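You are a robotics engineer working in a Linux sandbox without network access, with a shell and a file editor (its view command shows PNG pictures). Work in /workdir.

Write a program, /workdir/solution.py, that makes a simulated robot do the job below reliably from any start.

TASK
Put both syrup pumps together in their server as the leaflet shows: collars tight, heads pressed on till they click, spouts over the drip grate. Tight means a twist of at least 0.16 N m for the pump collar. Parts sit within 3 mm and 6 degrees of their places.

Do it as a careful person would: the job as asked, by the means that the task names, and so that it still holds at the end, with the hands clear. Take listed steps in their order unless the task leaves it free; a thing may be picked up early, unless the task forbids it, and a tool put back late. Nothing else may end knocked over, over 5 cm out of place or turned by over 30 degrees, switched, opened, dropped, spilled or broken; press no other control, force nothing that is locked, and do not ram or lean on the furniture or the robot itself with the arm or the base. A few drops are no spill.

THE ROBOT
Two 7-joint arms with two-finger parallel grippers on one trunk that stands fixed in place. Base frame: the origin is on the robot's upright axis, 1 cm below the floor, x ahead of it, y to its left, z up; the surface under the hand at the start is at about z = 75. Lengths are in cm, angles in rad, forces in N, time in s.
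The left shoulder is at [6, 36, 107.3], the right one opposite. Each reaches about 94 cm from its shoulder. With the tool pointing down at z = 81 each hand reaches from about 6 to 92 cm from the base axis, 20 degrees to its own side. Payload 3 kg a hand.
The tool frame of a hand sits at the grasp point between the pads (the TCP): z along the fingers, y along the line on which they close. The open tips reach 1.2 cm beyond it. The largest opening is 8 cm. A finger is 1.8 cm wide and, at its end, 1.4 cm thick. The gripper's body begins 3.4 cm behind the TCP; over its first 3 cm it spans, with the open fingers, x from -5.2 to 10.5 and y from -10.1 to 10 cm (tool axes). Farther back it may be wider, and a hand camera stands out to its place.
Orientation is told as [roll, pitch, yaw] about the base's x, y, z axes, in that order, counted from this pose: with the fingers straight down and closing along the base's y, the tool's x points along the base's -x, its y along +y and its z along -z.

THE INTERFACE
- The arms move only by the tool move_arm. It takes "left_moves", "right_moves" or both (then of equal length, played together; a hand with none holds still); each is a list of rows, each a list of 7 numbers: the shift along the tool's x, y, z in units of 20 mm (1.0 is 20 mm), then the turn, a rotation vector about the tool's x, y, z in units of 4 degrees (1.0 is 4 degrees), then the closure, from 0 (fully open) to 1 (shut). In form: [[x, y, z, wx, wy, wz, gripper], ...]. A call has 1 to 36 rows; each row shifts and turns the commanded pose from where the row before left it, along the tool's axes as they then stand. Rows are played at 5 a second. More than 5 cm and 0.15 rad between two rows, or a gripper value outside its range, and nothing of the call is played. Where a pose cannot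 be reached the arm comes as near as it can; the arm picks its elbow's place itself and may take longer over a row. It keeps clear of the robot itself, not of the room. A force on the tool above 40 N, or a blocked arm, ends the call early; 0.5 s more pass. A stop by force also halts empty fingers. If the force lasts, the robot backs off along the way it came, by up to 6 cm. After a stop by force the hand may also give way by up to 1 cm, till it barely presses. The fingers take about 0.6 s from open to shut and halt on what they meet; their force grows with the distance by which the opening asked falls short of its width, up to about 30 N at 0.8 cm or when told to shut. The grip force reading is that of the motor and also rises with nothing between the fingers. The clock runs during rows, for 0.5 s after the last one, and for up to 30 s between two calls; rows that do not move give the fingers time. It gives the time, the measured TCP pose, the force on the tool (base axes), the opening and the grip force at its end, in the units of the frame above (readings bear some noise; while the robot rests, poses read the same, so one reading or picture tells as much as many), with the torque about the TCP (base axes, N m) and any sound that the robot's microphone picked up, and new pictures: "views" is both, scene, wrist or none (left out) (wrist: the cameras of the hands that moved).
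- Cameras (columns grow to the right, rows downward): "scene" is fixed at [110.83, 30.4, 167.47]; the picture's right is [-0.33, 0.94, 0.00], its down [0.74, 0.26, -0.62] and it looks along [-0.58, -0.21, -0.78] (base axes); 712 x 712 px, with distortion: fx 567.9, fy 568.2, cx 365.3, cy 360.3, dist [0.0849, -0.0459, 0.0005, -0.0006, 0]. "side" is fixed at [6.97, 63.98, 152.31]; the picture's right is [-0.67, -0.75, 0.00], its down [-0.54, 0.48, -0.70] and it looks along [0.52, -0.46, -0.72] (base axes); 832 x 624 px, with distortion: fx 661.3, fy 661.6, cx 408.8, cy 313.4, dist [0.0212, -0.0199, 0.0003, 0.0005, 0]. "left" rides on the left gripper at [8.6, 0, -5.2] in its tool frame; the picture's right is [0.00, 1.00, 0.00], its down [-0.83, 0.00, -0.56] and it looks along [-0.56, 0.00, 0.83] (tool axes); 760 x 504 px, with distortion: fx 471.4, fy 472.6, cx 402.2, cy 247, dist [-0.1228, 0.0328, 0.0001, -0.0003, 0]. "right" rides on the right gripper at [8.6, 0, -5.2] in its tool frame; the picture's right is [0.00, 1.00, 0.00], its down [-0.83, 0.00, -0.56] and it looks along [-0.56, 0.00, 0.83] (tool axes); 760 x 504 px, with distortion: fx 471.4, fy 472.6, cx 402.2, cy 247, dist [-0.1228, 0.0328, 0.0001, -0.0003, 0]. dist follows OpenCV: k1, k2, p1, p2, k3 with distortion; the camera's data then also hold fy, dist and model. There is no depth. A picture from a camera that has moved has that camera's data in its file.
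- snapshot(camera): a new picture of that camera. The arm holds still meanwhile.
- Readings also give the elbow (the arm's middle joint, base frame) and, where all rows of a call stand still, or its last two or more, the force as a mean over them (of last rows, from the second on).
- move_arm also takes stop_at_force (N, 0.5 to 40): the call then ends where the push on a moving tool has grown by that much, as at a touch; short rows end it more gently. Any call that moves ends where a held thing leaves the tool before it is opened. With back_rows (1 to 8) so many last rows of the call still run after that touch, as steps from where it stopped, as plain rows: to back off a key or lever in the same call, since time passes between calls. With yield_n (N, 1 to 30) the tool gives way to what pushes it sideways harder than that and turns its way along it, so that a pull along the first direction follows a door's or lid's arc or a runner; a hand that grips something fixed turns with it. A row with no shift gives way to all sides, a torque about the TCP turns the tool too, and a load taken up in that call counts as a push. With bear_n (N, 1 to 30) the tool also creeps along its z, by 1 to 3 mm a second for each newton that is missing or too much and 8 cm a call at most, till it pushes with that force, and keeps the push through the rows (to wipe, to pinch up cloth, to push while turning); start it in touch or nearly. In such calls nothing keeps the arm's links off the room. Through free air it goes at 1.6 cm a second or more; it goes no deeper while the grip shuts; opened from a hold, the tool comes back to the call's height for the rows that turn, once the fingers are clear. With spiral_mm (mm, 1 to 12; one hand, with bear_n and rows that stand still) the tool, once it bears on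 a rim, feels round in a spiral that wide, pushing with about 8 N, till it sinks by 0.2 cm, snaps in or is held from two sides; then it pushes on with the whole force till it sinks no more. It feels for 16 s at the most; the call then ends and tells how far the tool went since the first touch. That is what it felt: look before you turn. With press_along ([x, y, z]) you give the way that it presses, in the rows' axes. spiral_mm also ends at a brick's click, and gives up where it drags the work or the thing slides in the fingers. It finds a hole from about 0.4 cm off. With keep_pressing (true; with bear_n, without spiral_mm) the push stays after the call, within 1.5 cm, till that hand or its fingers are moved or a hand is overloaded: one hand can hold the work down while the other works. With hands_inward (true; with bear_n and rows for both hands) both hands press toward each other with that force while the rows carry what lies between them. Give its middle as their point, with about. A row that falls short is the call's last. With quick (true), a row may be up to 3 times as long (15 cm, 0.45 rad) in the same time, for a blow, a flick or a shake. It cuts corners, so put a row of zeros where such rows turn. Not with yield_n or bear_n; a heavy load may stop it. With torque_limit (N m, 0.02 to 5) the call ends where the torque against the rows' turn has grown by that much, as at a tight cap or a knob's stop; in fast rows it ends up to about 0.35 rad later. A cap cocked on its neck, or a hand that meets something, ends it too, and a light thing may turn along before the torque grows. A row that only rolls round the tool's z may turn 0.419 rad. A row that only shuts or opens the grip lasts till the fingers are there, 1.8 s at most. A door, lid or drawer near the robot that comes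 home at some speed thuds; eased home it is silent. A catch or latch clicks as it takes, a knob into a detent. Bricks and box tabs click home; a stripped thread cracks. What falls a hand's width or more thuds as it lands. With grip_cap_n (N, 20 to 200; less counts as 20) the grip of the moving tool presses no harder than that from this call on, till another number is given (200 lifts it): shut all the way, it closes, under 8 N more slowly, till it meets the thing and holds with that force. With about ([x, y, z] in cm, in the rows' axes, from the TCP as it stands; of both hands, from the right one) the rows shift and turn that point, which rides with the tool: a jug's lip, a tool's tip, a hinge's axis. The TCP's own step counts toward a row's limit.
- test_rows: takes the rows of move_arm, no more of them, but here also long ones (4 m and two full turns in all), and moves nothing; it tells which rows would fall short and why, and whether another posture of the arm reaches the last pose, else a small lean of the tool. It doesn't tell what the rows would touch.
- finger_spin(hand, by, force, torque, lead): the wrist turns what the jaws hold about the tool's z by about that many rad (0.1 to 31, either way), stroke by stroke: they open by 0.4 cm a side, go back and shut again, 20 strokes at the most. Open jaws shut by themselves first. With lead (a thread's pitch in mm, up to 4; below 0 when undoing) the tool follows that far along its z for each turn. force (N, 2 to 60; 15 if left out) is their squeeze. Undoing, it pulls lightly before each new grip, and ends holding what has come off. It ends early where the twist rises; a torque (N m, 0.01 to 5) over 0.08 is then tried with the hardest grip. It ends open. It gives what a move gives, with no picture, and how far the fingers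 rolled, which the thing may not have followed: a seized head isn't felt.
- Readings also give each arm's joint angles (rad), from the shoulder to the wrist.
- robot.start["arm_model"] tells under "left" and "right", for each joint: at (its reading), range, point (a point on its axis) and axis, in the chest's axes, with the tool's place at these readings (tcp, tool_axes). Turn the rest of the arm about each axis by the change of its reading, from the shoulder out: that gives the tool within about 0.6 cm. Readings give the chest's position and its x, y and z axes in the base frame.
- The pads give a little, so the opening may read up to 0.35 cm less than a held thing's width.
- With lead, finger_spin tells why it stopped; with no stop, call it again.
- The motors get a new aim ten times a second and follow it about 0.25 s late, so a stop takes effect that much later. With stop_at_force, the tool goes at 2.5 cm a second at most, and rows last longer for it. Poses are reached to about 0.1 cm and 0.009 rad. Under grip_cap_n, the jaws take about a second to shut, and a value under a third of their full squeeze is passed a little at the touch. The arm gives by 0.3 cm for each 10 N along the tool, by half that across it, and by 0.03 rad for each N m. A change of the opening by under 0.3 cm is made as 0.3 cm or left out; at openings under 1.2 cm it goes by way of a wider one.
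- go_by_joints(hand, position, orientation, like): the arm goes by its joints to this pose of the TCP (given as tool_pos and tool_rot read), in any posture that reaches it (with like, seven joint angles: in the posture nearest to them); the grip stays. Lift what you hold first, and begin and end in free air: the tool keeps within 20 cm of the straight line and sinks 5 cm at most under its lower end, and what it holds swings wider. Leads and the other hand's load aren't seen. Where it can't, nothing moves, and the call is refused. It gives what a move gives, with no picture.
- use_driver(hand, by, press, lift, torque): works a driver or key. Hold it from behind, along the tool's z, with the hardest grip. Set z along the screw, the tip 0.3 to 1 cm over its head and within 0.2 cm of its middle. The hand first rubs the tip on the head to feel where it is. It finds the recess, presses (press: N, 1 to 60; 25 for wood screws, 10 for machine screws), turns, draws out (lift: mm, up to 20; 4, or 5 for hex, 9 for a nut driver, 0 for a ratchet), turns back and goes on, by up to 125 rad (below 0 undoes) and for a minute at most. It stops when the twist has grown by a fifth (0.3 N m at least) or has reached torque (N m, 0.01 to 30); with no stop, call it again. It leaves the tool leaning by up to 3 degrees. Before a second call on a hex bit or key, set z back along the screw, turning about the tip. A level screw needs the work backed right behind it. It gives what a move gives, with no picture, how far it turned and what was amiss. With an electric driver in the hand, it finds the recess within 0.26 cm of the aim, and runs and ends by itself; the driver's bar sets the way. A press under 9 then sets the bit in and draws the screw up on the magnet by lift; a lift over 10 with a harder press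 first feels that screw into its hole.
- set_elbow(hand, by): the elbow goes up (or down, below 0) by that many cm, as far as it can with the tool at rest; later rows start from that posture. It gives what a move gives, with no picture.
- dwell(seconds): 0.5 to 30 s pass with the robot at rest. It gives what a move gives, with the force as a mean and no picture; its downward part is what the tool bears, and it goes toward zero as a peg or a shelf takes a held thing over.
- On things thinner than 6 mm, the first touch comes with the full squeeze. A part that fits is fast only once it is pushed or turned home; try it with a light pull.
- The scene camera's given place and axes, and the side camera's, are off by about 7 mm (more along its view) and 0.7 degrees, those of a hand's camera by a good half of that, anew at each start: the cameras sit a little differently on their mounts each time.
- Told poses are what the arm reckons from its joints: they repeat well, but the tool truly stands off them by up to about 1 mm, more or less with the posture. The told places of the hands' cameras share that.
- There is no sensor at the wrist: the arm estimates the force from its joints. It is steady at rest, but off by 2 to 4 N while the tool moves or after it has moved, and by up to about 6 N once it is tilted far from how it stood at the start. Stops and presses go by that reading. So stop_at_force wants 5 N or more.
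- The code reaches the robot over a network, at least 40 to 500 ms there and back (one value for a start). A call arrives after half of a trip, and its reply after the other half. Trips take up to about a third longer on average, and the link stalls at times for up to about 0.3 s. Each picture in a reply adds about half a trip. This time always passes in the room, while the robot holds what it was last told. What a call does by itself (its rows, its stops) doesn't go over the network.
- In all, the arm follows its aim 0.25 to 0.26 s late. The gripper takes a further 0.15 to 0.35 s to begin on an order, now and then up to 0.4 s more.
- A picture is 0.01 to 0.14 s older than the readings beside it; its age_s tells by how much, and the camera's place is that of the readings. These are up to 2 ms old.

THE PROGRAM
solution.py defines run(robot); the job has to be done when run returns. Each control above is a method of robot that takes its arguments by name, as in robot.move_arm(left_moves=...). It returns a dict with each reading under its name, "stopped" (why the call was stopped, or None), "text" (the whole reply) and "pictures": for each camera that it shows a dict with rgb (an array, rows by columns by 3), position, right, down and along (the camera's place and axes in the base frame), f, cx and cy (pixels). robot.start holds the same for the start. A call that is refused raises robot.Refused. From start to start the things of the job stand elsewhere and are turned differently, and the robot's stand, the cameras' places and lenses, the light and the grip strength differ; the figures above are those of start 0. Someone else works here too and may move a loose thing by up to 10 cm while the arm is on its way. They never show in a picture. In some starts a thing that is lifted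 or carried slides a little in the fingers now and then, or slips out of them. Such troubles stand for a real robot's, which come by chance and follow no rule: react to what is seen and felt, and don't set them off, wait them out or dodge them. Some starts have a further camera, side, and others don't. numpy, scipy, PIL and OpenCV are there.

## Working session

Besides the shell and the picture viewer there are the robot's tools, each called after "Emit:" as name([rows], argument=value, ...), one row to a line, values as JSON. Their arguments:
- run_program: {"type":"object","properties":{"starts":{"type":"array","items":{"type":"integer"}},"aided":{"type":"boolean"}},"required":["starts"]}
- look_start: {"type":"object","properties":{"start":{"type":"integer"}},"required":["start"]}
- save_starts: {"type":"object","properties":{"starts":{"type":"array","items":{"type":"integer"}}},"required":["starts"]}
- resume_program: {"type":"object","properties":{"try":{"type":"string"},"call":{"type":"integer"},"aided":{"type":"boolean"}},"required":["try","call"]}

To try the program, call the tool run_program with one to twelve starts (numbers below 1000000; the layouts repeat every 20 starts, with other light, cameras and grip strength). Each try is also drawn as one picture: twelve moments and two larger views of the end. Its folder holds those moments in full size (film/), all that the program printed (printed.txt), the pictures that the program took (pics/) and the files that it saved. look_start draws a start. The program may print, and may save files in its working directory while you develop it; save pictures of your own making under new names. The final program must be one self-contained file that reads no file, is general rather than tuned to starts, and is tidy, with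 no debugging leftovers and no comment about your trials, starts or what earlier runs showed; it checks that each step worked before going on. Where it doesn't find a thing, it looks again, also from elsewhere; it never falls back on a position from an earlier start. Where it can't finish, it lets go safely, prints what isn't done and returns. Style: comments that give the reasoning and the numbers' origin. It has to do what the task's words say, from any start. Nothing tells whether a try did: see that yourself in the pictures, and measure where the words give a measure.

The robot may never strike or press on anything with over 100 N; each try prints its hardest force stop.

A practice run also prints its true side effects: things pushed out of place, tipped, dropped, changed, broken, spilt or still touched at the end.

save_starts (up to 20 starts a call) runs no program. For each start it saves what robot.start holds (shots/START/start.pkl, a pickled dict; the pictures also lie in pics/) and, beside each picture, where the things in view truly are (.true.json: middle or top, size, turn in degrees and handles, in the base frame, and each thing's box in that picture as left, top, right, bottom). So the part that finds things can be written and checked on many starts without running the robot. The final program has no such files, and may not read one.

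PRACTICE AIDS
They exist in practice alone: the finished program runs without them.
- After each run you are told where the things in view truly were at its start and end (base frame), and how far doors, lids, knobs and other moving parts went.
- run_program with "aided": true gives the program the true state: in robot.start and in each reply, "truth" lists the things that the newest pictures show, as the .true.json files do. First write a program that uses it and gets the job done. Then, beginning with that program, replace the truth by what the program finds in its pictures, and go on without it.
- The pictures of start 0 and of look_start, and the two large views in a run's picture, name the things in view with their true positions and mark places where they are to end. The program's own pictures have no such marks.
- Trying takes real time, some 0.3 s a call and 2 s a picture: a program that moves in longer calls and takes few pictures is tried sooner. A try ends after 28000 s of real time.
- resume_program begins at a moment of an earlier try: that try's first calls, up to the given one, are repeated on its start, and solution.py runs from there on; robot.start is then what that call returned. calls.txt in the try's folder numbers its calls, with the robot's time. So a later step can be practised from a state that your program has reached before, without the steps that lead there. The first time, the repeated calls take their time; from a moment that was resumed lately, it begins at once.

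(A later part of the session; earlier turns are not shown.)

```bash
cd /workdir; cat src/g_handling.py
```

```text
# ------------------------------------------------------------------- handling

@dataclass
class Part:
    """How a kind of part is handled. Heights are those of its underside over the table."""
    width: float  # between the pads
    tips: float  # from its underside up to the fingertips
    hover: float  # where it is lined up, about 1 cm over the first thing it will meet
    release: float  # where it is let go
    short: float  # how far short of that it may stop and still be safe to let go
    seat: float  # where it ends


BORE_BOTTOM, NECK_TOP, STEM_TOP = 3.75, 13.35, 18.55
PARTS = {
    "grate": Part(5.6, 0.4, 4.0, 1.45, 0.9, RECESS_FLOOR),
    # It is held by its neck and hangs by its lid on the server's top.
    "barrel": Part(3.4, 10.1, SERVER_TOP + 1.2, 1.75, 0.35, 1.75),
    # Ball and spring are let go with the fingertips 1 cm over the neck and slide down the bore.
    "ball": Part(1.6, 0.2, NECK_TOP + 1.2, NECK_TOP + 0.6, 0.4, 3.0),
    "spring": Part(2.24, 2.7, NECK_TOP + 0.9, NECK_TOP - 1.6, 0.8, 5.2),
    "plunger": Part(1.4, 6.6, NECK_TOP + 0.9, 9.75, 2.8, 9.75),
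    # The collar is let go on the stem just before the stem's top would meet the palm.
    "collar": Part(4.6, 0.4, STEM_TOP + 0.9, 14.0, 2.0, 11.7),
    "head": Part(3.4, 0.6, STEM_TOP + 0.9, 17.1, 0.8, 17.1),
}
# The fingers open this much wider than a part: four times the cameras' error on each side.
SPARE_OPENING = 1.3
# Flat pads fix a part only across themselves. It may sit about as it was taken, have slid along
# them, or have tilted too: the reach and the freedom of the fit for each case, where y is the
# line on which the jaws close, and z the part's axis.
IN_THE_HAND = ((0.3, (0.05, 0.1, 0.05, 0, 0, 0.1)), (1.2, (0.5, 0.1, 0.5, 0, 0, 0.1)),
               (1.2, (0.5, 0.1, 0.5, 0, 0.1, 0.1)))
# These have much the same outline either way up, and for the spring either way will do.
END_FOR_END = {kind: lying(kind, 0, np.pi) for kind in ("spring", "collar", "head")}
# Grips on a lying part that are good only for laying it somewhere else: how far along from the
# middle of its axis, and the turn from closing across it. The hand is 21 cm wide, so near a wall it
# has to take a spring or plunger askew; the closing jaws swivel these into line.
RELAY_GRIPS = {"spring": [*itertools.product((0, 1.2, -1.2), [0]),
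                          *itertools.product([0], (0.35, -0.35, 0.7, -0.7, 1.2, -1.2, np.pi / 2))],
               "plunger": [*itertools.product((0, 1.5), np.arange(-3, 4) * 0.35),
                           *itertools.product([3.1], (0, 0.35, -0.35))],
               "head": [(0, np.pi / 2), (-0.2, 0.63)]}
SWIVEL_PERIODS = {"spring": np.pi / 2, "plunger": np.pi}
# To stand a fallen head up the jaws would have to close in the line of its spout. So it is taken
# across its diagonal, 0.63 rad off that line, and turned about that as far as the table lets the
# hand, by 1.3 rad: into the first two of these poses, from which it sinks onto its base. From the
# other two an upturned head sinks onto its side.
TOPPLING = {"head": [lying("head", tilt, roll * side)
                     for tilt, roll in ((-0.56, 0.41), (0.05, 1.9)) for side in (-1, 1)]}
LEANS = (0, 0.2, -0.2, 0.4, -0.4, 0.6, -0.6, 0.8, -0.8)
# A grip this far off a part's axis takes it lying down with the camera still clear of the table.
STEEPEST = 1.15
# An upturned collar or head is first laid on its side. Held like this, at its upper end, that turn
# keeps the hand's back 0.6 cm over the table at its start, and the camera at its end.
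TIPPING_GRIP = tool_pose((0.5, 0, 0.3), 0, 0.95)
# Where and which way the server is pushed so that it slides straight: in line with its weight,
# at the tray's front or just under the top of the other three walls.
SERVER_FACES = (((0, -9.7, 0.4), Y), ((0, 9.7, 9.7), -Y),
                ((-11.8, 2, 9.7), X), ((11.8, 2, 9.7), -X))


@cache
def grips(kind):
    """The tool's poses in the frame of the upright part."""
    spots = {"grate": [(x, yaw) for x in (-8, 0, 8) for yaw in (0, np.pi)],
             # The spout has to pass between the fingers.
             "head": [(0, yaw) for yaw in YAWS if abs(np.sin(yaw)) > 0.8],
             }.get(kind, [(0, yaw) for yaw in YAWS])
    return np.array([tool_pose((x, 0, PARTS[kind].tips + tip_depth(lean)), yaw, lean)
                     for lean in (*LEANS, STEEPEST) for x, yaw in spots])


def tip_depth(lean):
    """How far the lowest corner of a 1.8 cm wide fingertip lies under the tool's point."""
    return FINGER_TIP * np.cos(lean) + 0.9 * abs(np.sin(lean))


def width_of(kind, holds):
    """The width between the pads, for poses of the part in the tool's frame. Of a long part that
    lies askew only the 3 cm count that a leaning finger may cover."""
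    width, length = PARTS[kind].width, Thing(kind, UPRIGHT).bounds[1, 2]
    skew = np.arcsin(abs(holds[..., 1, 2]).clip(0, 1))
    return np.minimum(width * np.cos(skew) + length * np.sin(skew),
                      width / np.cos(skew) + 3 * np.tan(skew))


def opening_for(kind, holds):
    return np.minimum(width_of(kind, holds) + SPARE_OPENING, 8.0).round(2)


def is_level(poses):
    """Whether the jaws close level and the hand comes from above, as it has to near the table."""
    return (abs(poses[..., 2, 1]) < 0.05) & (lean_of(poses) < 1)


def is_toppling(kind, poses):
    tilts = [pose[2, 2] for pose in TOPPLING.get(kind, [])]
    return np.isclose(poses[..., 2, 2, None], tilts).any(-1)


def without_lean(pose):
    return tool_pose(pose[:3, 3], heading(pose @ FINGERS_DOWN))


def off_ground(poses, ground):
    """The tool's poses, raised where the fingertips would come within 2 mm of the ground."""
    poses = poses.copy()
    poses[..., 2, 3] = np.maximum(poses[..., 2, 3], ground + 0.2 + tip_depth(lean_of(poses)))
    return poses


def pushing(point, way, depth):
    """The tool's poses in which shut fingers, going this way with their tips at the point's height,
    meet a thing there that reaches `depth` up along them."""
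    poses, onward, ends = [], unit(way), skin(fingers(0)[::2], 0.2)
    for yaw, lean in itertools.product(YAWS, LEANS):
        pose = tool_pose(Z * tip_depth(lean), yaw, lean)
        tips = apply(pose, ends)
        tips = tips[tips[:, 2] < depth] * (1, 1, 0)
        foremost = tips[tips @ onward > (tips @ onward).max() - 0.05].mean(0)
        poses.append(shift(*point - foremost) @ pose)
    return np.array(poses)


def spun(pose, kind):
    """The pose in all the turns about its own axis in which the part looks the same."""
    period = RESTS[kind][0][1] or YAWS[1]
    return np.array([pose @ turn(Z * yaw) for yaw in np.arange(0, 2 * np.pi - 1e-6, period)])


class Handling(Bench):
    """Picking parts up, lining them up and putting them down."""

    def loose(self, *kinds):
        return [part for part in self.scene.all(*kinds or PARTS) if not part.fitted]

    def pick_poses(self, part):
        """The tool's poses that take the part as it rests, with level jaws clear of the ground."""
        poses = part.pose @ grips(part.kind)
        if part.kind in END_FOR_END:
            poses = np.vstack([poses, part.pose @ END_FOR_END[part.kind] @ grips(part.kind)])
        if part.kind in ("collar", "head") and part.pose[2, 2] < -0.9:
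            end = shift(*part.position) @ turn(Z * heading(part.pose))
            poses = np.vstack([poses, spun(end, "collar") @ TIPPING_GRIP])
        if part.lies:
            axis, ways = part.pose[:3, 2], RELAY_GRIPS.get(part.kind, [(0, 0)])
            across, side = np.arctan2(*axis[1::-1]), np.copysign(1, part.pose[2, 0])
            poses = np.vstack([poses, [
                tool_pose(part.core + axis * along, across + side * yaw + back, lean)
                for (along, yaw), back, lean in itertools.product(ways, (0, np.pi), LEANS)]])
        ground = max(self.scene.ground(part.core), part.foot[:, 2].min())
        poses = off_ground(poses[is_level(poses)], ground)
        itself = HeightMap([part], self.scene.table)
        openings = opening_for(part.kind, inverse(poses) @ part.pose)
        astride = np.array([itself.is_clear(apply(pose, finger_skin(opening)), 0)
                            for pose, opening in zip(poses, openings)], bool)
        return poses[astride & (itself.lift_needed(apply(poses, hand_skin(0.9)), 0.8) <= 0)]

    @staticmethod
    def holds_for(part, picks):
        """The part's pose in the shut jaws for each pick; a spring's free end is to go down."""
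        holds = inverse(picks) @ part.pose
        if part.lies and part.kind in SWIVEL_PERIODS:
            skews = np.arctan2(picks[:, 0, 1], -picks[:, 1, 1]) - np.arctan2(*part.pose[1::-1, 2])
            skews = wrap(skews, SWIVEL_PERIODS[part.kind])
            holds = [turn(pick[2, :3] * skew) for pick, skew in zip(picks, skews)] @ holds
        if part.kind == "spring":
            holds[holds[:, 2, 2] > 0] @= END_FOR_END["spring"]
        if part.kind == "collar":  # it is round, so it can be tipped about any line of the jaws
            holds = np.array([hold @ turn(Z * np.arctan2(*hold[1, 1::-1])) for hold in holds])
        return holds

    def rate_grips(self, arm, kind, poses, holds, space):
        hanging = PARTS[kind].tips + FINGER_TIP
        return self.rate(arm, poses, opening_for(kind, holds), space, hanging) - lean_of(poses)

    def rate_picks(self, arm, part, picks, space):
        scores = self.rate_grips(arm, part.kind, picks, inverse(picks) @ part.pose, space)
        swivelled = picks @ self.holds_for(part, picks)
        swivel = norm(np.cross(swivelled[:, :3, 2], part.pose[:3, 2]))
        hindered = space.lift_needed(apply(swivelled, skin(part.solids, 0.9)), 0) > 0.5
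        return np.where(hindered & (swivel > 0.1), -np.inf, scores - 2 * swivel)

    def rate_places(self, arm, kind, holds, targets, space):
        """The rating of the tool's pose for each hold (rows) and target (columns)."""
        poses = (targets[None] @ inverse(holds)[:, None]).reshape(-1, 4, 4)
        # With one finger under it, a part could not be let go.
        scores, level = np.full(len(poses), -np.inf), np.flatnonzero(abs(poses[:, 2, 1]) < 0.2)
        _, first, back = np.unique((poses[level] + 1e-4).round(2).reshape(-1, 16) + 0.0, axis=0,
                                   return_index=True, return_inverse=True)
        if len(first := level[first]):
            scores[level] = self.rate_grips(arm, kind, poses[first], holds[first // len(targets)],
                                            space)[back]
        # A finger that turns upright from more than 0.6 rad tips a toppling head back.
        toppling = np.tile(is_toppling(kind, targets), len(holds))
        scores[toppling & (lean_of(poses) > 0.6)] = -np.inf
        if len(some := np.flatnonzero(toppling & np.isfinite(scores))):
            upright = np.array([without_lean(pose) for pose in poses[some]])
            scores[some] = np.minimum(scores[some], self.rate(arm, upright, 8, space))
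        # A part is left out of one arm's reach, or upturned, only where nothing else will do.
        remote, upturned = self.overreach(targets[:, :3, 3]).max(0) > 8, targets[:, 2, 2] < -0.9
        scores = scores.reshape(len(holds), len(targets)) - 3 * remote - 9 * upturned
        if kind == "grate":  # its end sticks out past the server, where a loose part may stand
            plate = apply(targets, skin(SHAPES[kind], 0.9) * (1, 1, 0))
            plate[..., 2] = self.scene.table + PEG_TOP + 0.1
            scores[:, space.lift_needed(plate, 0) > 0] = -np.inf
        return scores

    def can_be_taken(self, part):
        picks, space = self.pick_poses(part), self.space(*self.loose())
        return any(np.isfinite(self.rate_picks(arm, part, picks, space)).any()
                   for arm in self.arms if len(picks))

    def plan(self, parts, targets, *ignored):
        """The best part, arm and grip to bring one of the parts to one of the targets, or None."""
        best, plan = -np.inf, None
        for part in parts:
            kind, space, picks = part.kind, self.space(part, *ignored), self.pick_poses(part)
            for arm in self.arms if len(picks) and len(targets) else ():
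                scores = self.rate_picks(arm, part, picks, space)
                able = np.flatnonzero(np.isfinite(scores))
                if len(able) == 0:
                    continue
                holds = self.holds_for(part, picks[able])
                scores = scores[able] + self.rate_places(arm, kind, holds, targets, space).max(1)
                if kind == "head":  # a spout that points to the camera can be measured in the hand
                    scores -= 0.5 * holds[:, 0, 1]
                scores -= 0.1 * (arm in self.parked)
                if scores.max() > best:
                    best, plan = scores.max(), (part, arm, picks[able[scores.argmax()]])
        return plan

    def check_way_up(self, part, views):
        """Only the size of the opening tells a collar's two ends apart, and only from close by."""
        pose, support = part.pose, self.scene.support([part], views)
        part.pose = pose @ END_FOR_END[part.kind]
        if self.scene.support([part], views) > support:
            raise Failed(f"the {part.kind} lies the other way up")
        part.pose = pose

    def pick(self, part, arm, pose):
        """Looks at the part from the side and from just above the grip, then takes it."""
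        opening = float(opening_for(part.kind, inverse(pose) @ part.pose))
        self.face([arm], part, 26 + part.radius, [(raised(pose, 6) @ CAMERA)[:3, 3]])
        arm.set_opening(opening)
        views, planned = [], pose
        for _ in range(2):
            if views:
                self.travel(arm, raised(pose, 6))
            views.append(self.look(arm))
            before = part.pose
            self.scene.refine(part, views)
            least = SEEN / (2 if part.kind in FAINT else 1)
            if part not in self.cleared and self.scene.support([part], views[-1:]) < least:
                self.doubt(part)
            pose = part.pose @ inverse(before) @ pose
        if part.kind == "collar" and not part.lies:
            self.check_way_up(part, views)
        if norm((pose - planned)[:3, 3]) > 0.3 and np.isinf(
                self.rate(arm, pose[None], opening, self.space(part))[0]):
            raise Failed(f"seen from close by, the grip on the {part.kind} has too little room")
        arm.move(raised(pose, 6))
        arm.descend(pose)
        arm.set_opening(0, grip_cap_n=200)
        hold = self.holds_for(part, arm.pose[None])[0]
        if not arm.spans(width_of(part.kind, hold)):
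            self.doubt(part)
        self.scene.things.remove(part)
        # The jaws have drawn it to their middle.
        arm.load = Thing(part.kind, shift(y=-Thing(part.kind, hold).core[1]) @ hold)

    def overreach(self, points):
        """For each arm, how far the points lie beyond what it reaches with ease."""
        return np.maximum([norm((points - arm.chain.shoulder)[:, :2]) - 74 for arm in self.arms], 0)

    def free_spots(self, kind):
        """Poses on the bare table, away from other things: at four spots that both arms reach,
        and at the two roomiest that either does."""
        spots = lattice(np.arange(30.0, 80, 4), np.arange(-40.0, 44, 4), [self.scene.table])
        spots = spots.reshape(-1, 3)
        edges = np.vstack([apply(thing.pose, skin(thing.solids, 2))[:, :2]
                           for thing in self.scene.things if thing.kind != "floor"])
        room = np.minimum(norm(spots[:, None, :2] - edges).min(1), self.scene.inside_border(spots))
        # Round the server the hands need more room than elsewhere.
        room = np.minimum(room, norm(spots - self.scene.server.position) / 2 - 2)
        rests = np.array([turn(Z * yaw) @ shift(*-Thing(kind, rest).middle[:2]) @ rest
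                          for rest in [rest for rest, _ in RESTS[kind]] + TOPPLING.get(kind, [])
                          for yaw in YAWS])
        space, body, chosen = self.space(), skin(SHAPES[kind], 0.9), {}
        for count, merit in ((4, np.minimum(room, 13) - self.overreach(spots).max(0)),
                             (6, room - self.overreach(spots).min(0))):
            for spot in spots[np.argsort(-merit)]:
                if len(chosen) < count and all(norm(spot - other) > 7 for other in chosen):
                    bodies = apply(rests, body) + spot
                    free = (np.isinf(space.height(bodies, 1.4)).all(1)
                            & (self.scene.inside_border(bodies).min(1) > 2))
                    if free.any():
                        chosen[tuple(spot)] = shift(*spot) @ rests[free]
        if not chosen:
            raise Failed(f"the table has no free spot for the {kind}")
        poses = np.vstack(list(chosen.values()))
        # A lying part may roll a few cm when it is let go.
        laid = poses[(abs(poses[:, 2, 2]) < 0.9) & (self.scene.inside_border(poses[:, :3, 3]) > 11)]
        rolled = laid @ turn(Z * np.pi * (kind != "head"))
        return np.vstack([poses[abs(poses[:, 2, 2]) > 0.9], laid, rolled])

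    def stepping_stones(self, kind, targets):
        """The free spots from which the part can go on to one of the targets, if any are given.
        Standing, it offers every grip; lying, it has to be taken by its top."""
        spots = self.free_spots(kind)
        if targets is None:
            return spots
        space, good = self.space(), spots[:, 2, 2] > 0.7
        picks = off_ground(spots[:, None] @ grips(kind), self.scene.table)
        index, grip = np.nonzero(is_level(picks) & ~good[:, None])
        holds = inverse(grips(kind)[grip])
        for arm in self.arms if len(index) else ():
            scores = (self.rate_grips(arm, kind, picks[index, grip], holds, space)
                      + self.rate_places(arm, kind, holds, targets, space).max(1))
            good[index[np.isfinite(scores)]] = True
        return spots[good]

    def carry(self, arm, targets, height):
        """Brings the held part to this height over the handiest target, and returns that."""
        scores = self.rate_places(arm, arm.load.kind, arm.load.pose[None], targets, self.space())[0]
        if np.isinf(scores.max()):
            raise Failed(f"the {arm.load.kind} can't be brought to its place in this grip")
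        goals = targets @ inverse(arm.load.pose)
        index = np.argmax(scores - 0.05 * angle_between(arm.aim, goals))
        self.travel(arm, raised(goals[index], height))
        return targets[index]

    def measure_load(self, arm, view):
        """Finds how the part sits in the fingers now, since it may have slid."""
        if arm.load.kind in FAINT:
            return  # from so near they show no outline at all, but they have room in the bore
        part, best = view.in_hand.pop(), SEEN
        across, axis, taken = view.tool[:3, 1], part.pose[:3, 2], part.pose
        # Steel that faces up mirrors the hand here, so it may have any colour.
        solids = [type(solid)(solid.frame, solid.half, ANYTHING, solid.side)
                  if solid.cap == STEEL else solid for solid in part.solids]
        for reach, freedom in IN_THE_HAND:
            guess = Thing(part.kind, taken, solids)
            support = self.scene.fit([guess], [view], reach, freedom,
                                     np.c_[np.cross(across, axis), across, axis])
            # One picture tells depth and tilt poorly, so a bolder guess has to fit clearly better.
            if support > best + 0.08 and norm(guess.position - taken[:3, 3]) < 2:
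                best, part.pose = support, guess.pose
        view.in_hand.append(part)
        arm.load.pose = inverse(view.tool) @ part.pose

    def put_down(self, arm, spots=None):
        """Stands the held part on a free spot of the table."""
        kind = arm.load.kind
        spots = self.free_spots(kind) if spots is None else spots
        target = self.carry(arm, spots, 5)
        self.measure_load(arm, arm.view())
        goal = target @ inverse(arm.load.pose)
        arm.move(raised(goal, 1.5))
        arm.feel(raised(goal, -0.2))
        self.scene.things.append(Thing(kind, target))
        arm.let_go()
        if is_toppling(kind, target):
            # The spout may now rest on a finger, which lets it down by turning upright.
            self.doubted.add(self.scene.things[-1])
            arm.play(straight(arm.aim, without_lean(arm.aim), 1, 0.05), stop_at_force=TOUCH)

    def move_aside(self, part, arm, pose, spots):
        self.pick(part, arm, pose)
        self.put_down(arm, spots)

    def best_path(self, paths, *ignored):
        """The arm and the path of poses that leave its shut hand the most room, or None."""
        space = self.space(*ignored)
        scores = np.array([
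            (self.rate(arm, paths.reshape(-1, 4, 4), 0, space).reshape(paths.shape[:2])
             - lean_of(paths) - 0.1 * angle_between(arm.aim, paths[:, 0])[:, None]).min(1)
            - 0.5 * (arm in self.parked) for arm in self.arms])
        arm, index = np.unravel_index(scores.argmax(), scores.shape)
        return (self.arms[arm], paths[index]) if np.isfinite(scores.max()) else None

    def nudges(self, parts):
        """Thing, point and way of each push that may get one of the parts out of a corner. Pushed
        along its axis a lying part does not roll, so those come first, and the server last."""
        eighths = (0, 4), (2, 6), (1, 3, 5, 7)
        for yaws, length, part in itertools.product(eighths, (4, 8, 13, 20), parts):
            for yaw in np.arctan2(*part.pose[1::-1, 2]) + np.pi / 4 * np.array(yaws):
                onward = turn(Z * yaw)[:3, 0]
                behind = part.core - 20 * onward
                point = behind + onward * cast([part], behind, onward[None])[0]
                yield part, np.r_[point[:2], part.foot[:, 2].max() + 0.2], length * onward
        server = self.scene.server
        for length, (point, onward) in itertools.product((4, 2), SERVER_FACES):
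            way = server.pose[:3, :3] @ onward * length
            if norm(self.slid + way) < 4.5:  # the task lets a thing end 5 cm out of place
                yield server, apply(server.pose, point)[0], way

    def plan_push(self, parts, *ignored):
        """The first of the pushes that has room and helps with the parts: the thing, the arm and
        its path up to 1 cm from the thing. Else None."""
        for thing, point, way in self.nudges(parts):
            group = self.scene.with_contents(thing)
            steps = np.array([shift(*way * share) for share in spaced(0, 1, 2 / norm(way))])
            # A thing may be pushed off the drying board, but not onto it.
            track = apply(steps[1:], thing.foot)
            if self.space(*group, *ignored).lift_needed(track, 0.4).max() > 0.7:
                continue
            self.scene.displace(thing, way)
            helps = any(self.can_be_taken(part) for part in parts)
            self.scene.displace(thing, -way)
            starts = pushing(point - unit(way), way, 1.5)
            hands = apply(starts, np.vstack([hand_skin(1.8), finger_skin(0)]))
            starts = starts[HeightMap(group, self.scene.table).lift_needed(hands, 0.4) <= 0]
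            if helps and len(starts):
                if plan := self.best_path(steps @ starts[:, None], *group, *ignored):
                    return thing, *plan
        return None

    def push(self, thing, arm, path):
        self.travel(arm, raised(path[0], 5))
        arm.set_opening(0)
        self.look(arm)
        arm.descend(path[0])
        way = (path[-1] - path[0])[:3, 3]
        # The full server takes up to 25 N to slide.
        way = way - unit(way) * arm.feel(shift(*unit(way)) @ path[-1],
                                         force=33 if thing.kind == "server" else TOUCH)
        self.slid += way * (thing.kind == "server")
        self.scene.displace(thing, way)
        self.doubted.add(thing)
        arm.move(shift(*way) @ path[0])

    def fetch(self, kind, targets):
        """Returns an arm that holds a part of this kind in a grip that suits the targets."""
        for arm in self.arms:
            if arm.load and arm.load.kind == kind:
                return arm
            if arm.load:
                self.put_down(arm)
        wanted = self.loose(kind)
        if plan := self.with_room(partial(self.plan, wanted, targets), wanted):
            self.pick(*plan)
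            return plan[1]
        # No grip serves both ends of the way, so the part has to change hands or grips.
        for onward in (targets, None):
            planner = partial(self.plan, wanted, self.stepping_stones(kind, onward))
            if plan := self.with_room(planner, wanted):
                self.move_aside(*plan, self.stepping_stones(kind, onward))
                raise Failed(f"the {kind} was put down to be taken anew")
        if plan := self.with_room(partial(self.plan_push, wanted), wanted):
            self.push(*plan)
            raise Failed(f"the {plan[0].kind} was pushed, so that the {kind} can be taken")
        raise Failed(f"no hand can get at the {kind}")

    def out_of_the_way(self, part, planner):
        """The free spots at which the part would leave the planner the room that it needs."""
        spots, pose, good = self.free_spots(part.kind), part.pose, []
        middles = apply(spots, part.bounds).mean(1)[:, :2].round() + 0.0
        _, first, back = np.unique(middles, axis=0, return_index=True, return_inverse=True)
        for spot in spots[first]:
            part.pose = spot
            good.append(bool(planner()))
        part.pose = pose
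        return spots[np.array(good)[back]]

    def with_room(self, planner, needed=()):
        """What the planner finds once the loose parts in its way are moved aside, or None if
        that wouldn't help. The planner is called with the things that it may ignore."""
        loose = [part for part in self.loose() if part not in needed]
        if plan := planner():
            return plan
        if not planner(*loose):
            return None
        for part in sorted(loose, key=lambda part: not part.lies):
            others = [other for other in loose if other is not part]
            if planner(*others):
                loose = others
        while loose:
            part = loose.pop(0)
            spots = self.out_of_the_way(part, partial(planner, *loose))
            if not (plan := self.plan([part], spots)):  # then it is freed for the next attempt
                self.with_room(partial(self.plan, [part], spots), [*needed, part])
                break
            self.move_aside(*plan, spots)
        return planner()

    def searches(self, thing):
        """Views, and where in them to search, for a thing that is not near its old place: on the
        whole table, round and on the server, and on the table again from other sides."""
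        yield self.survey(),
        if thing.kind in PARTS:
            views = self.look_around(self.arms, self.scene.server, 38, 4)
            for level in (0, GRATE_TOP, SERVER_TOP + 0.2):  # the last also serves for the lids
                yield views, self.scene.server.position[:2], (18, 18), level
        for offset in (4, -4) if thing.kind in ("server", *PARTS) else ():
            yield self.survey(offset),

    def seek(self, thing):
        """Finds a doubted thing again."""
        busy = [arm for arm in self.arms if arm.load]
        views = self.look_around(busy or self.arms, thing, 32 + thing.radius, 3)
        # It may have been moved by 10 cm, and a dropped part may roll a little farther.
        before = thing.position
        if self.scene.find_again(thing, views, before[:2], (16, 16)):
            if norm(thing.position - before) < 0.4:
                self.cleared.add(thing)
            return
        for arm in busy:
            self.put_down(arm)
        if not any(self.scene.find_again(thing, *search) for search in self.searches(thing)):
            if thing.kind in ("server", *PARTS):
                raise Lost(f"the {thing.kind} is nowhere to be seen")
            self.scene.things.remove(thing)

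    def recover(self):
        """After a failure: finds what was lost or moved. Where nothing was, the grip may be at
        fault, so a held part is put down to be taken anew."""
        for arm in self.arms:
            if arm.has_lost_load:
                lost = Thing(arm.load.kind, shift(*arm.pose[:2, 3], self.scene.table))
                self.scene.things.append(lost)
                self.doubted.add(lost)
                arm.load = None
            if arm.load and not self.doubted:
                self.put_down(arm)
            if not arm.load and arm.opening == 0:
                arm.let_go()
        # Large things first, since small ones may stand on them or behind them.
        for thing in sorted(self.doubted, key=lambda thing: -thing.radius):
            self.seek(thing)
            self.doubted.remove(thing)
```

```bash
cd /workdir; cat src/h_job.py
```

```text
# -------------------------------------------------------------------- the job

TRAY = (0, RECESS_Y)
# The grate lies in its seat, or else up on the tray's rim, 0.7 cm higher: with one side, with one
# end or all round.
GRATE_RESTS = ([UPRIGHT]
               + [shift(0, 0.35 * side, 0.35) @ turn(X * 0.125 * side) for side in (-1, 1)]
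               + [shift(x, 0, 0.35) @ turn(Y * -0.035 * np.sign(x)) for x in np.arange(-7.5, 8)]
               + [shift(x, 0, 0.7) for x in range(-8, 9)])
# The wires of its top: the way across them, half their length as sampled, and their places.
GRATE_WIRES = ((X, 2.3 * Y, (-9.88, 9.88)), (Y, 3 * X, (-2.7, -1.66, -0.55, 0.55, 1.66, 2.7)))
# Push fits take up to 25 N.
FIRM = 29
# With the hand straight over a collar the stem would meet the palm. At this lean, and with the
# pump's axis through this point of the fingertips, it passes 0.5 cm in front of the palm.
COLLAR_LEAN, COLLAR_GRIP = 0.7, (-0.5, 0, FINGER_TIP)
# The collar's thread, and a height at which the pads cover it from its first turn to its last.
PITCH, COLLAR_GRIP_HEIGHT = 0.3, 12.4
STROKE_STEP = np.pi / 24  # a row may turn by 0.15 rad at the most
# The 0.16 N m that the task asks for, and 0.15 N m for the scatter of the torque reading.
TIGHT = 0.31


def lengthwise_push(x):
    """End points, way and height of the push on a grate that lies this far along from its seat.
    The way slopes as the grate does, and so begins above the drying board's pegs."""
    end = X * np.sign(x)
    return [9.65 * end, 9.65 * end - Y / 2], -(abs(x) + 1.8) * (end + 0.07 * Z), TRAY_RIM + 0.3


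def wire_contrast(view, pose):
    """How much brighter the grate's wires are than both their sides, 2 mm off, at the best shift of
    up to 7 mm. That leaves out the camera's errors and keeps what a tilt does to their pattern."""
    contrast, offsets = 0.0, np.arange(-0.9, 0.91, 0.04)
    for across, along, places in GRATE_WIRES:
        lines = (np.add.outer(places, offsets).reshape(-1, 1, 1) * across
                 + np.linspace(-along, along, 30) + 1.7 * Z)
        light = view.colours(view.pixels(apply(pose, lines)))[..., 0]
        light = light.mean(1).reshape(len(places), -1)
        ridges = light[:, 5:-5] - np.maximum(light[:, :-10], light[:, 10:])
        contrast += np.sqrt(ridges.clip(0)).mean(0).max()
    return contrast


class Job(Handling):
    """The steps of the leaflet. Each can be begun again after a failure."""

    def fitted(self, place, *kinds):
        return [part for part in self.scene.all(*kinds or PARTS) if part.fitted == place]

    def frame(self, place):
        """The frame on the table under a place in the server. A barrel has 1.5 mm of play in its
        well, so once it is in, it gives the pump's axis."""
        frame = self.scene.server.pose @ shift(*place)
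        for barrel in self.fitted(place, "barrel"):
            frame[:2, 3] = barrel.position[:2]
        return frame

    def targets(self, kind, place):
        """The poses in which the part may be let go."""
        pose = raised(self.frame(place), PARTS[kind].release)
        if kind != "grate":
            return spun(pose, kind)
        # No finger fits between grate and server, so the grate is laid in with one end still
        # out over the tray's rim, sloping by the rim's 0.7 cm over the 13 cm that are inside.
        # That has to be an end from which a hand can then push it home.
        ends = [end for end in (-1, 1)
                if self.best_path(self.sweeps(*lengthwise_push(7.2 * end)), *self.loose())]
        return np.vstack([spun(pose @ shift(7.2 * end) @ turn(Y * -0.054 * end), kind)
                          for end in ends or (-1, 1)])

    def measure_server(self, views, place):
        # One picture from close by shows too little of the server to tell its turn.
        freedom = ON_THE_TABLE if len(views) > 1 else SIDEWAYS
        if self.scene.refine(self.scene.server, views, freedom) < SEEN:
            self.doubt(self.scene.server)
        for barrel in self.fitted(place, "barrel"):
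            self.scene.fit([barrel], views, 0.4, freedom)
            for part in self.fitted(place):
                part.pose[:2, 3] = barrel.position[:2]

    def line_up(self, arm, place, targets):
        """Brings the held part over its place; returns the tool's pose for letting it go.

        Part and place are measured in the same picture, so the camera's errors drop out.
        """
        kind = arm.load.kind
        height = PARTS[kind].hover - PARTS[kind].release
        in_frame = inverse(self.frame(place)) @ self.carry(arm, targets, height + 1.5)
        for _ in range(4):
            view = self.look(arm)
            if kind != "grate":  # which hides the tray
                self.measure_server([view], place)
            self.measure_load(arm, view)
            target = self.frame(place) @ in_frame
            off = inverse(raised(target, height)) @ view.tool @ arm.load.pose
            goal = target @ inverse(arm.load.pose)
            arm.move(raised(goal, height), 0.5)
            if norm(off[:3, 3]) < 0.3 and norm(rotation_vector(off)) < 0.04:
                return goal
        raise Failed(f"the {kind} can't be lined up")

    def insert(self, kind, place):
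        """Fetches a part, lowers it into its place and lets go."""
        for arm in self.arms:
            arm.heard = ""
        targets = self.targets(kind, place)
        arm = self.fetch(kind, targets)
        goal = self.line_up(arm, place, targets)
        if kind == "barrel":  # only its last centimetre is a close fit
            arm.feel(raised(goal, 1.5), 0.5)
        arm.feel(goal)
        # Plunger and head are push fits. What a push doesn't bring down stands on a rim.
        force = FIRM if kind in ("plunger", "head") else 10
        for options in ({}, {"spiral_mm": 4}) if kind not in ("grate", "ball") else ():
            if arm.pose[2, 3] - goal[2, 3] > 0.4:
                arm.bear_down(force, **options)
        if arm.pose[2, 3] - goal[2, 3] > PARTS[kind].short:
            raise Failed(f"the {kind} did not go in")
        seats = spun(raised(self.frame(place), PARTS[kind].seat), kind)
        pose = arm.pose @ arm.load.pose
        if kind != "grate":
            pose = seats[angle_between(pose, seats).argmin()]
        self.scene.things.append(Thing(kind, pose, fitted=place))
        arm.let_go()

    def approach(self, part, paths, height=5):
        """Brings shut fingers to this height over the start of the best of the paths."""
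        plan = self.with_room(partial(self.best_path, np.array(paths), part))
        if not plan:
            raise Failed(f"no hand has room at the {part.kind}")
        arm, path = plan
        self.travel(arm, raised(path[0], height))
        arm.set_opening(0)
        return arm, path

    def press(self, part):
        """Presses on the part's top with shut fingers; returns how high it is over its seat."""
        top = self.frame(part.fitted)[:3, 3] + Z * (PARTS[part.kind].seat + part.bounds[1, 2])
        arm, (pose,) = self.approach(part, [[tool_pose(top + Z * tip_depth(lean), yaw, lean)]
                                            for lean in (0, 0.6, -0.6) for yaw in YAWS])
        self.measure_server([self.look(arm)], part.fitted)
        pose[:2, 3] = self.frame(part.fitted)[:2, 3]
        arm.move(raised(pose, 4))
        if arm.feel(raised(pose, -1)) > 0.2:
            arm.bear_down(FIRM)
        return arm.pose[2, 3] - pose[2, 3]

    def miss(self, part):
        part.fitted = None
        self.doubt(part)

    def inspect(self, part, distance, freedom):
        """Measures a fitted part from two sides; returns its pose in the frame of its seat."""
        views = self.look_around(self.arms, part, distance, 2)
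        self.measure_server(views, part.fitted)
        if self.scene.fit([part], views, 1.0, freedom, self.scene.server.pose[:3, :3]) < SEEN:
            self.miss(part)
        return inverse(raised(self.frame(part.fitted), PARTS[part.kind].seat)) @ part.pose

    def sweeps(self, points, way, height):
        """The paths that move the fingertips, at this height, along the way up to one of the
        points. All is in the tray's frame."""
        ends = np.vstack([pushing(point + Z * height, way, GRATE_TOP + 0.3 - height)
                          for point in points])
        steps = [shift(*way * left) for left in spaced(-1, 0, 2 / norm(way))]
        return self.frame(TRAY) @ steps @ ends[:, None]

    def sweep(self, grate, points, way, height):
        arm, path = self.approach(grate, self.sweeps(points, way, height))
        self.look(arm)
        arm.descend(raised(path[0], GRATE_TOP + 0.9 - height))
        if arm.feel(path[0]) > 1:
            raise Failed("the hand met something on its way to the grate")
        arm.feel(path[-1], force=10)
        arm.move(shift(*self.frame(TRAY)[:3, :3] @ (Z - unit(way)) / 2) @ arm.pose)

    def locate_grate(self, grate):
        """Returns how it rests. A free fit can't tell its many parallel edges apart, so each way
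        is tried on the pictures, which may have its distance 2 mm wrong."""
        views = self.look_around(self.arms, grate, 28, 2)
        self.measure_server(views, TRAY)
        seat = raised(self.frame(TRAY), RECESS_FLOOR)
        contrasts = [[[wire_contrast(view, raised(seat, error) @ rest) for error in (-0.2, 0, 0.2)]
                      for view in views] for rest in GRATE_RESTS]
        rest = GRATE_RESTS[np.max(contrasts, 2).sum(1).argmax()]
        grate.pose = seat @ rest
        if self.scene.fit([grate], views, 0.4, SIDEWAYS) < SEEN / 2:
            self.miss(grate)
        return rest

    def finish_grate(self, grate):
        """Pushes the grate off the tray's rim until it drops into its seat. Each push ends 0.35 cm
        past the seat, which the play in the tray and the give of the fingers take up."""
        rest = inverse(self.frame(TRAY)) @ grate.pose
        for _ in range(5):
            x, y = rest[:2, 3]
            along = np.outer((0, -3, 3, -6, 6), X)
            if abs(x) > 0.25:
                self.sweep(grate, *lengthwise_push(x))
            elif y < -0.1:
                self.sweep(grate, along - 2.45 * Y, 2.5 * Y, TRAY_RIM + 0.3)
            else:  # no finger fits behind it, so it is drawn forward by its top
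                self.sweep(grate, along - 2 * Y, -1.5 * Y, GRATE_TOP - 0.2)
            grate.pose = raised(self.frame(TRAY), RECESS_FLOOR)
            rest = self.locate_grate(grate)
            if rest is UPRIGHT:
                return
        raise Failed("the grate does not lie flat in its tray")

    def finish_barrel(self, barrel):
        if abs(self.inspect(barrel, 28, (0.3, 0.3, 0.3, 0, 0, 0.05))[2, 3]) > 0.35:
            raise Failed("the barrel does not sit in its well")

    def look_into_bore(self, part):
        """Seen from straight above, the bore ends in a black hole in a black seat. The ball has to
        cover the hole and the spring the seat, and both are about as light as the bore's wall."""
        frame = self.frame(part.fitted)
        eye = frame[:3, 3] + Z * (NECK_TOP + 20)
        arm, _ = self.approach(part, [[looking(eye, 0, yaw, lean)]
                                      for lean in (0.3, 0.6, 0.85) for yaw in YAWS], 0)
        view = self.look(arm)
        self.measure_server([view], part.fitted)
        radii = np.array([0.2 if part.kind == "ball" else 1.15, 1.5])
        rings = apply(self.frame(part.fitted), radii[:, None, None] * circle(24) + Z * BORE_BOTTOM)
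        covered, wall = view.colours(view.pixels(rings))[..., 0].mean(1)
        if covered < wall - 0.7:
            self.miss(part)

    def finish_plunger(self, part):
        """Only a pump with all its parts in order ends at the right height."""
        height = self.press(part)
        if abs(height) > 0.45:
            raise Failed(f"the {part.kind} ends {height:+.1f} cm from its seat")

    def finish_head(self, head):
        if "snap" not in "".join(arm.heard for arm in self.arms):
            self.finish_plunger(head)
        # At 2.5 degrees the middle of the spout is 2 of the 3 mm allowed out of place.
        if abs(heading(self.inspect(head, 28, (0.3, 0.3, 0.3, 0, 0, 0.1)))) > np.radians(2.5):
            self.turn_spout(head)
            raise Failed("the spout was not over the grate")

    def turn_spout(self, head):
        seats, pump = self.targets("head", head.fitted), self.fitted(head.fitted)
        if plan := self.plan([head], seats, *pump):
            _, arm, grip = plan
            self.travel(arm, raised(grip, 5))
            arm.set_opening(PARTS["head"].width + SPARE_OPENING)
            if arm.feel(grip, 0.5) < 0.5:
                arm.set_opening(0, grip_cap_n=200)
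                arm.play(straight(arm.aim, seats[0] @ inverse(head.pose) @ grip, 0.2, 0.03))
                head.pose = seats[0]
                arm.let_go()

    def collar_pose(self, place, yaw, sunk=0.0):
        point = self.frame(place)[:3, 3] + Z * (COLLAR_GRIP_HEIGHT - sunk)
        return tool_pose(point, yaw, COLLAR_LEAN) @ inverse(shift(*COLLAR_GRIP))

    def plan_stroke(self, place, opening, *ignored):
        """The arm, and its longest clockwise run of yaws round the pump, or None."""
        space, runs = self.space(*self.fitted(place), *ignored), []
        poses = np.array([self.collar_pose(place, yaw) for yaw in np.arange(48) * STROKE_STEP])
        for arm in self.arms:
            scores = self.rate(arm, poses, opening, space)
            by_twist = sorted(zip(arm.chain.polar(poses)[:, 5], scores), reverse=True)
            for least in (2.6, 2.0, 0):
                for free, run in itertools.groupby(by_twist, lambda entry: entry[1] >= least):
                    yaws = np.array(list(run))[:, 0]
                    if free and len(yaws) > 3:
                        runs.append((min(len(yaws) - 1, 16) * (1 + least / 3), arm, yaws))
        if not runs:
            return None
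        _, arm, yaws = max(runs, key=lambda run: run[0] - (run[1] in self.parked))
        spare = max(len(yaws) - 17, 0) // 2
        return arm, yaws[spare:len(yaws) - spare]

    def reach_round_collar(self, arm, place, yaw):
        self.travel(arm, raised(self.collar_pose(place, yaw), 8))
        arm.set_opening(PARTS["collar"].width + SPARE_OPENING)
        self.measure_server([self.look(arm)], place)
        arm.move(raised(self.collar_pose(place, yaw), 7))
        arm.descend(self.collar_pose(place, yaw))

    def turn_collar(self, arm, place, yaws):
        """One stroke and the way back. Returns the twist at its end, as the torque that goes when
        the fingers open; the reading itself is off by up to 0.4 N m."""
        arm.move(self.collar_pose(place, yaws[0]))
        arm.set_opening(0, grip_cap_n=24)
        if not arm.spans(PARTS["collar"].width):
            raise Failed("the fingers did not close on the collar")
        if trouble := arm.play([self.collar_pose(place, yaw, (yaws[0] - yaw) / (2 * np.pi) * PITCH)
                                for yaw in yaws[1:]]):
            raise Failed(trouble)
        axis = self.frame(place)[:3, 3]
        held = arm.twist_about(axis)
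        arm.let_go()
        twist = held - arm.twist_about(axis)
        if trouble := arm.play([self.collar_pose(place, yaw) for yaw in yaws[::-1]]):
            raise Failed(trouble)
        return twist

    def finish_collar(self, collar):
        """Screws the collar down stroke by stroke. A light grip is a clutch that spares the
        thread: the pads slip at 0.7 N m at the most."""
        place, opening = collar.fitted, PARTS["collar"].width + SPARE_OPENING
        to_go = self.inspect(collar, 22, UP_AND_DOWN)[2, 3] / PITCH * 2 * np.pi
        plan = self.with_room(partial(self.plan_stroke, place, opening))
        if not plan:
            raise Failed("no hand has room to turn the collar")
        arm, yaws = plan
        posture, twists = np.full(7, np.inf), []
        # The twist at which the pads slip varies round the collar, so the last, short strokes
        # differ in length. Two of them have to be firm.
        for short in itertools.cycle(range(3, 7)):
            if sum(twist > TIGHT for twist in twists[-5:]) >= 2:
                break
            if to_go < -4 * np.pi:
                raise Failed("the collar does not come tight")
            if abs(arm.reading("joint angles") - posture).max() > 0.4:  # the elbow drifts
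                self.reach_round_collar(arm, place, yaws[0])
                posture = arm.reading("joint angles")
            stroke = yaws[:1 + max(int(to_go / STROKE_STEP), short)]
            twists.append(self.turn_collar(arm, place, stroke))
            to_go -= stroke[0] - stroke[-1]
        if abs(self.inspect(collar, 22, UP_AND_DOWN)[2, 3]) > 0.2:
            raise Failed("the collar is not down on its seat")

    def complete(self, kind, place):
        """Fits one part and checks it, beginning again where something goes wrong."""
        finish = {"grate": self.finish_grate, "barrel": self.finish_barrel,
                  "ball": self.look_into_bore, "spring": self.look_into_bore,
                  "plunger": self.finish_plunger, "collar": self.finish_collar,
                  "head": self.finish_head}[kind]
        for attempt in range(14):
            try:
                if attempt:
                    self.recover()
                if not self.fitted(place, kind):
                    self.insert(kind, place)
                return finish(*self.fitted(place, kind))
            except Lost:
                raise
            except Failed as failure:
                print(f"{kind}: {failure}")
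        raise Failed(f"the {kind} could not be fitted")

    def stand_clear(self, arm):
        if arm.load and not arm.has_lost_load:
            self.put_down(arm)
        arm.let_go()
        self.park(arm)


def run(robot):
    job = Job(robot)
    steps = [("grate", TRAY)] + [(kind, well) for kind in list(PARTS)[1:] for well in WELLS]
    try:
        job.find_everything()
        while steps:
            job.complete(*steps[0])
            steps.pop(0)
        job.complete("head", WELLS[0])  # looks at it again, since the hand has worked beside it
        print("Both pumps are put together.")
    except Failed as failure:
        left = ", ".join(kind for kind, _ in steps) or "the last check of the heads"
        print(f"Stopped: {failure}. Not done: {left}.")
    for arm in sorted(job.arms, key=lambda arm: not arm.load):
        try:
            job.stand_clear(arm)
        except Failed as failure:
            print(f"The {arm.hand} hand is not clear: {failure}.")
```

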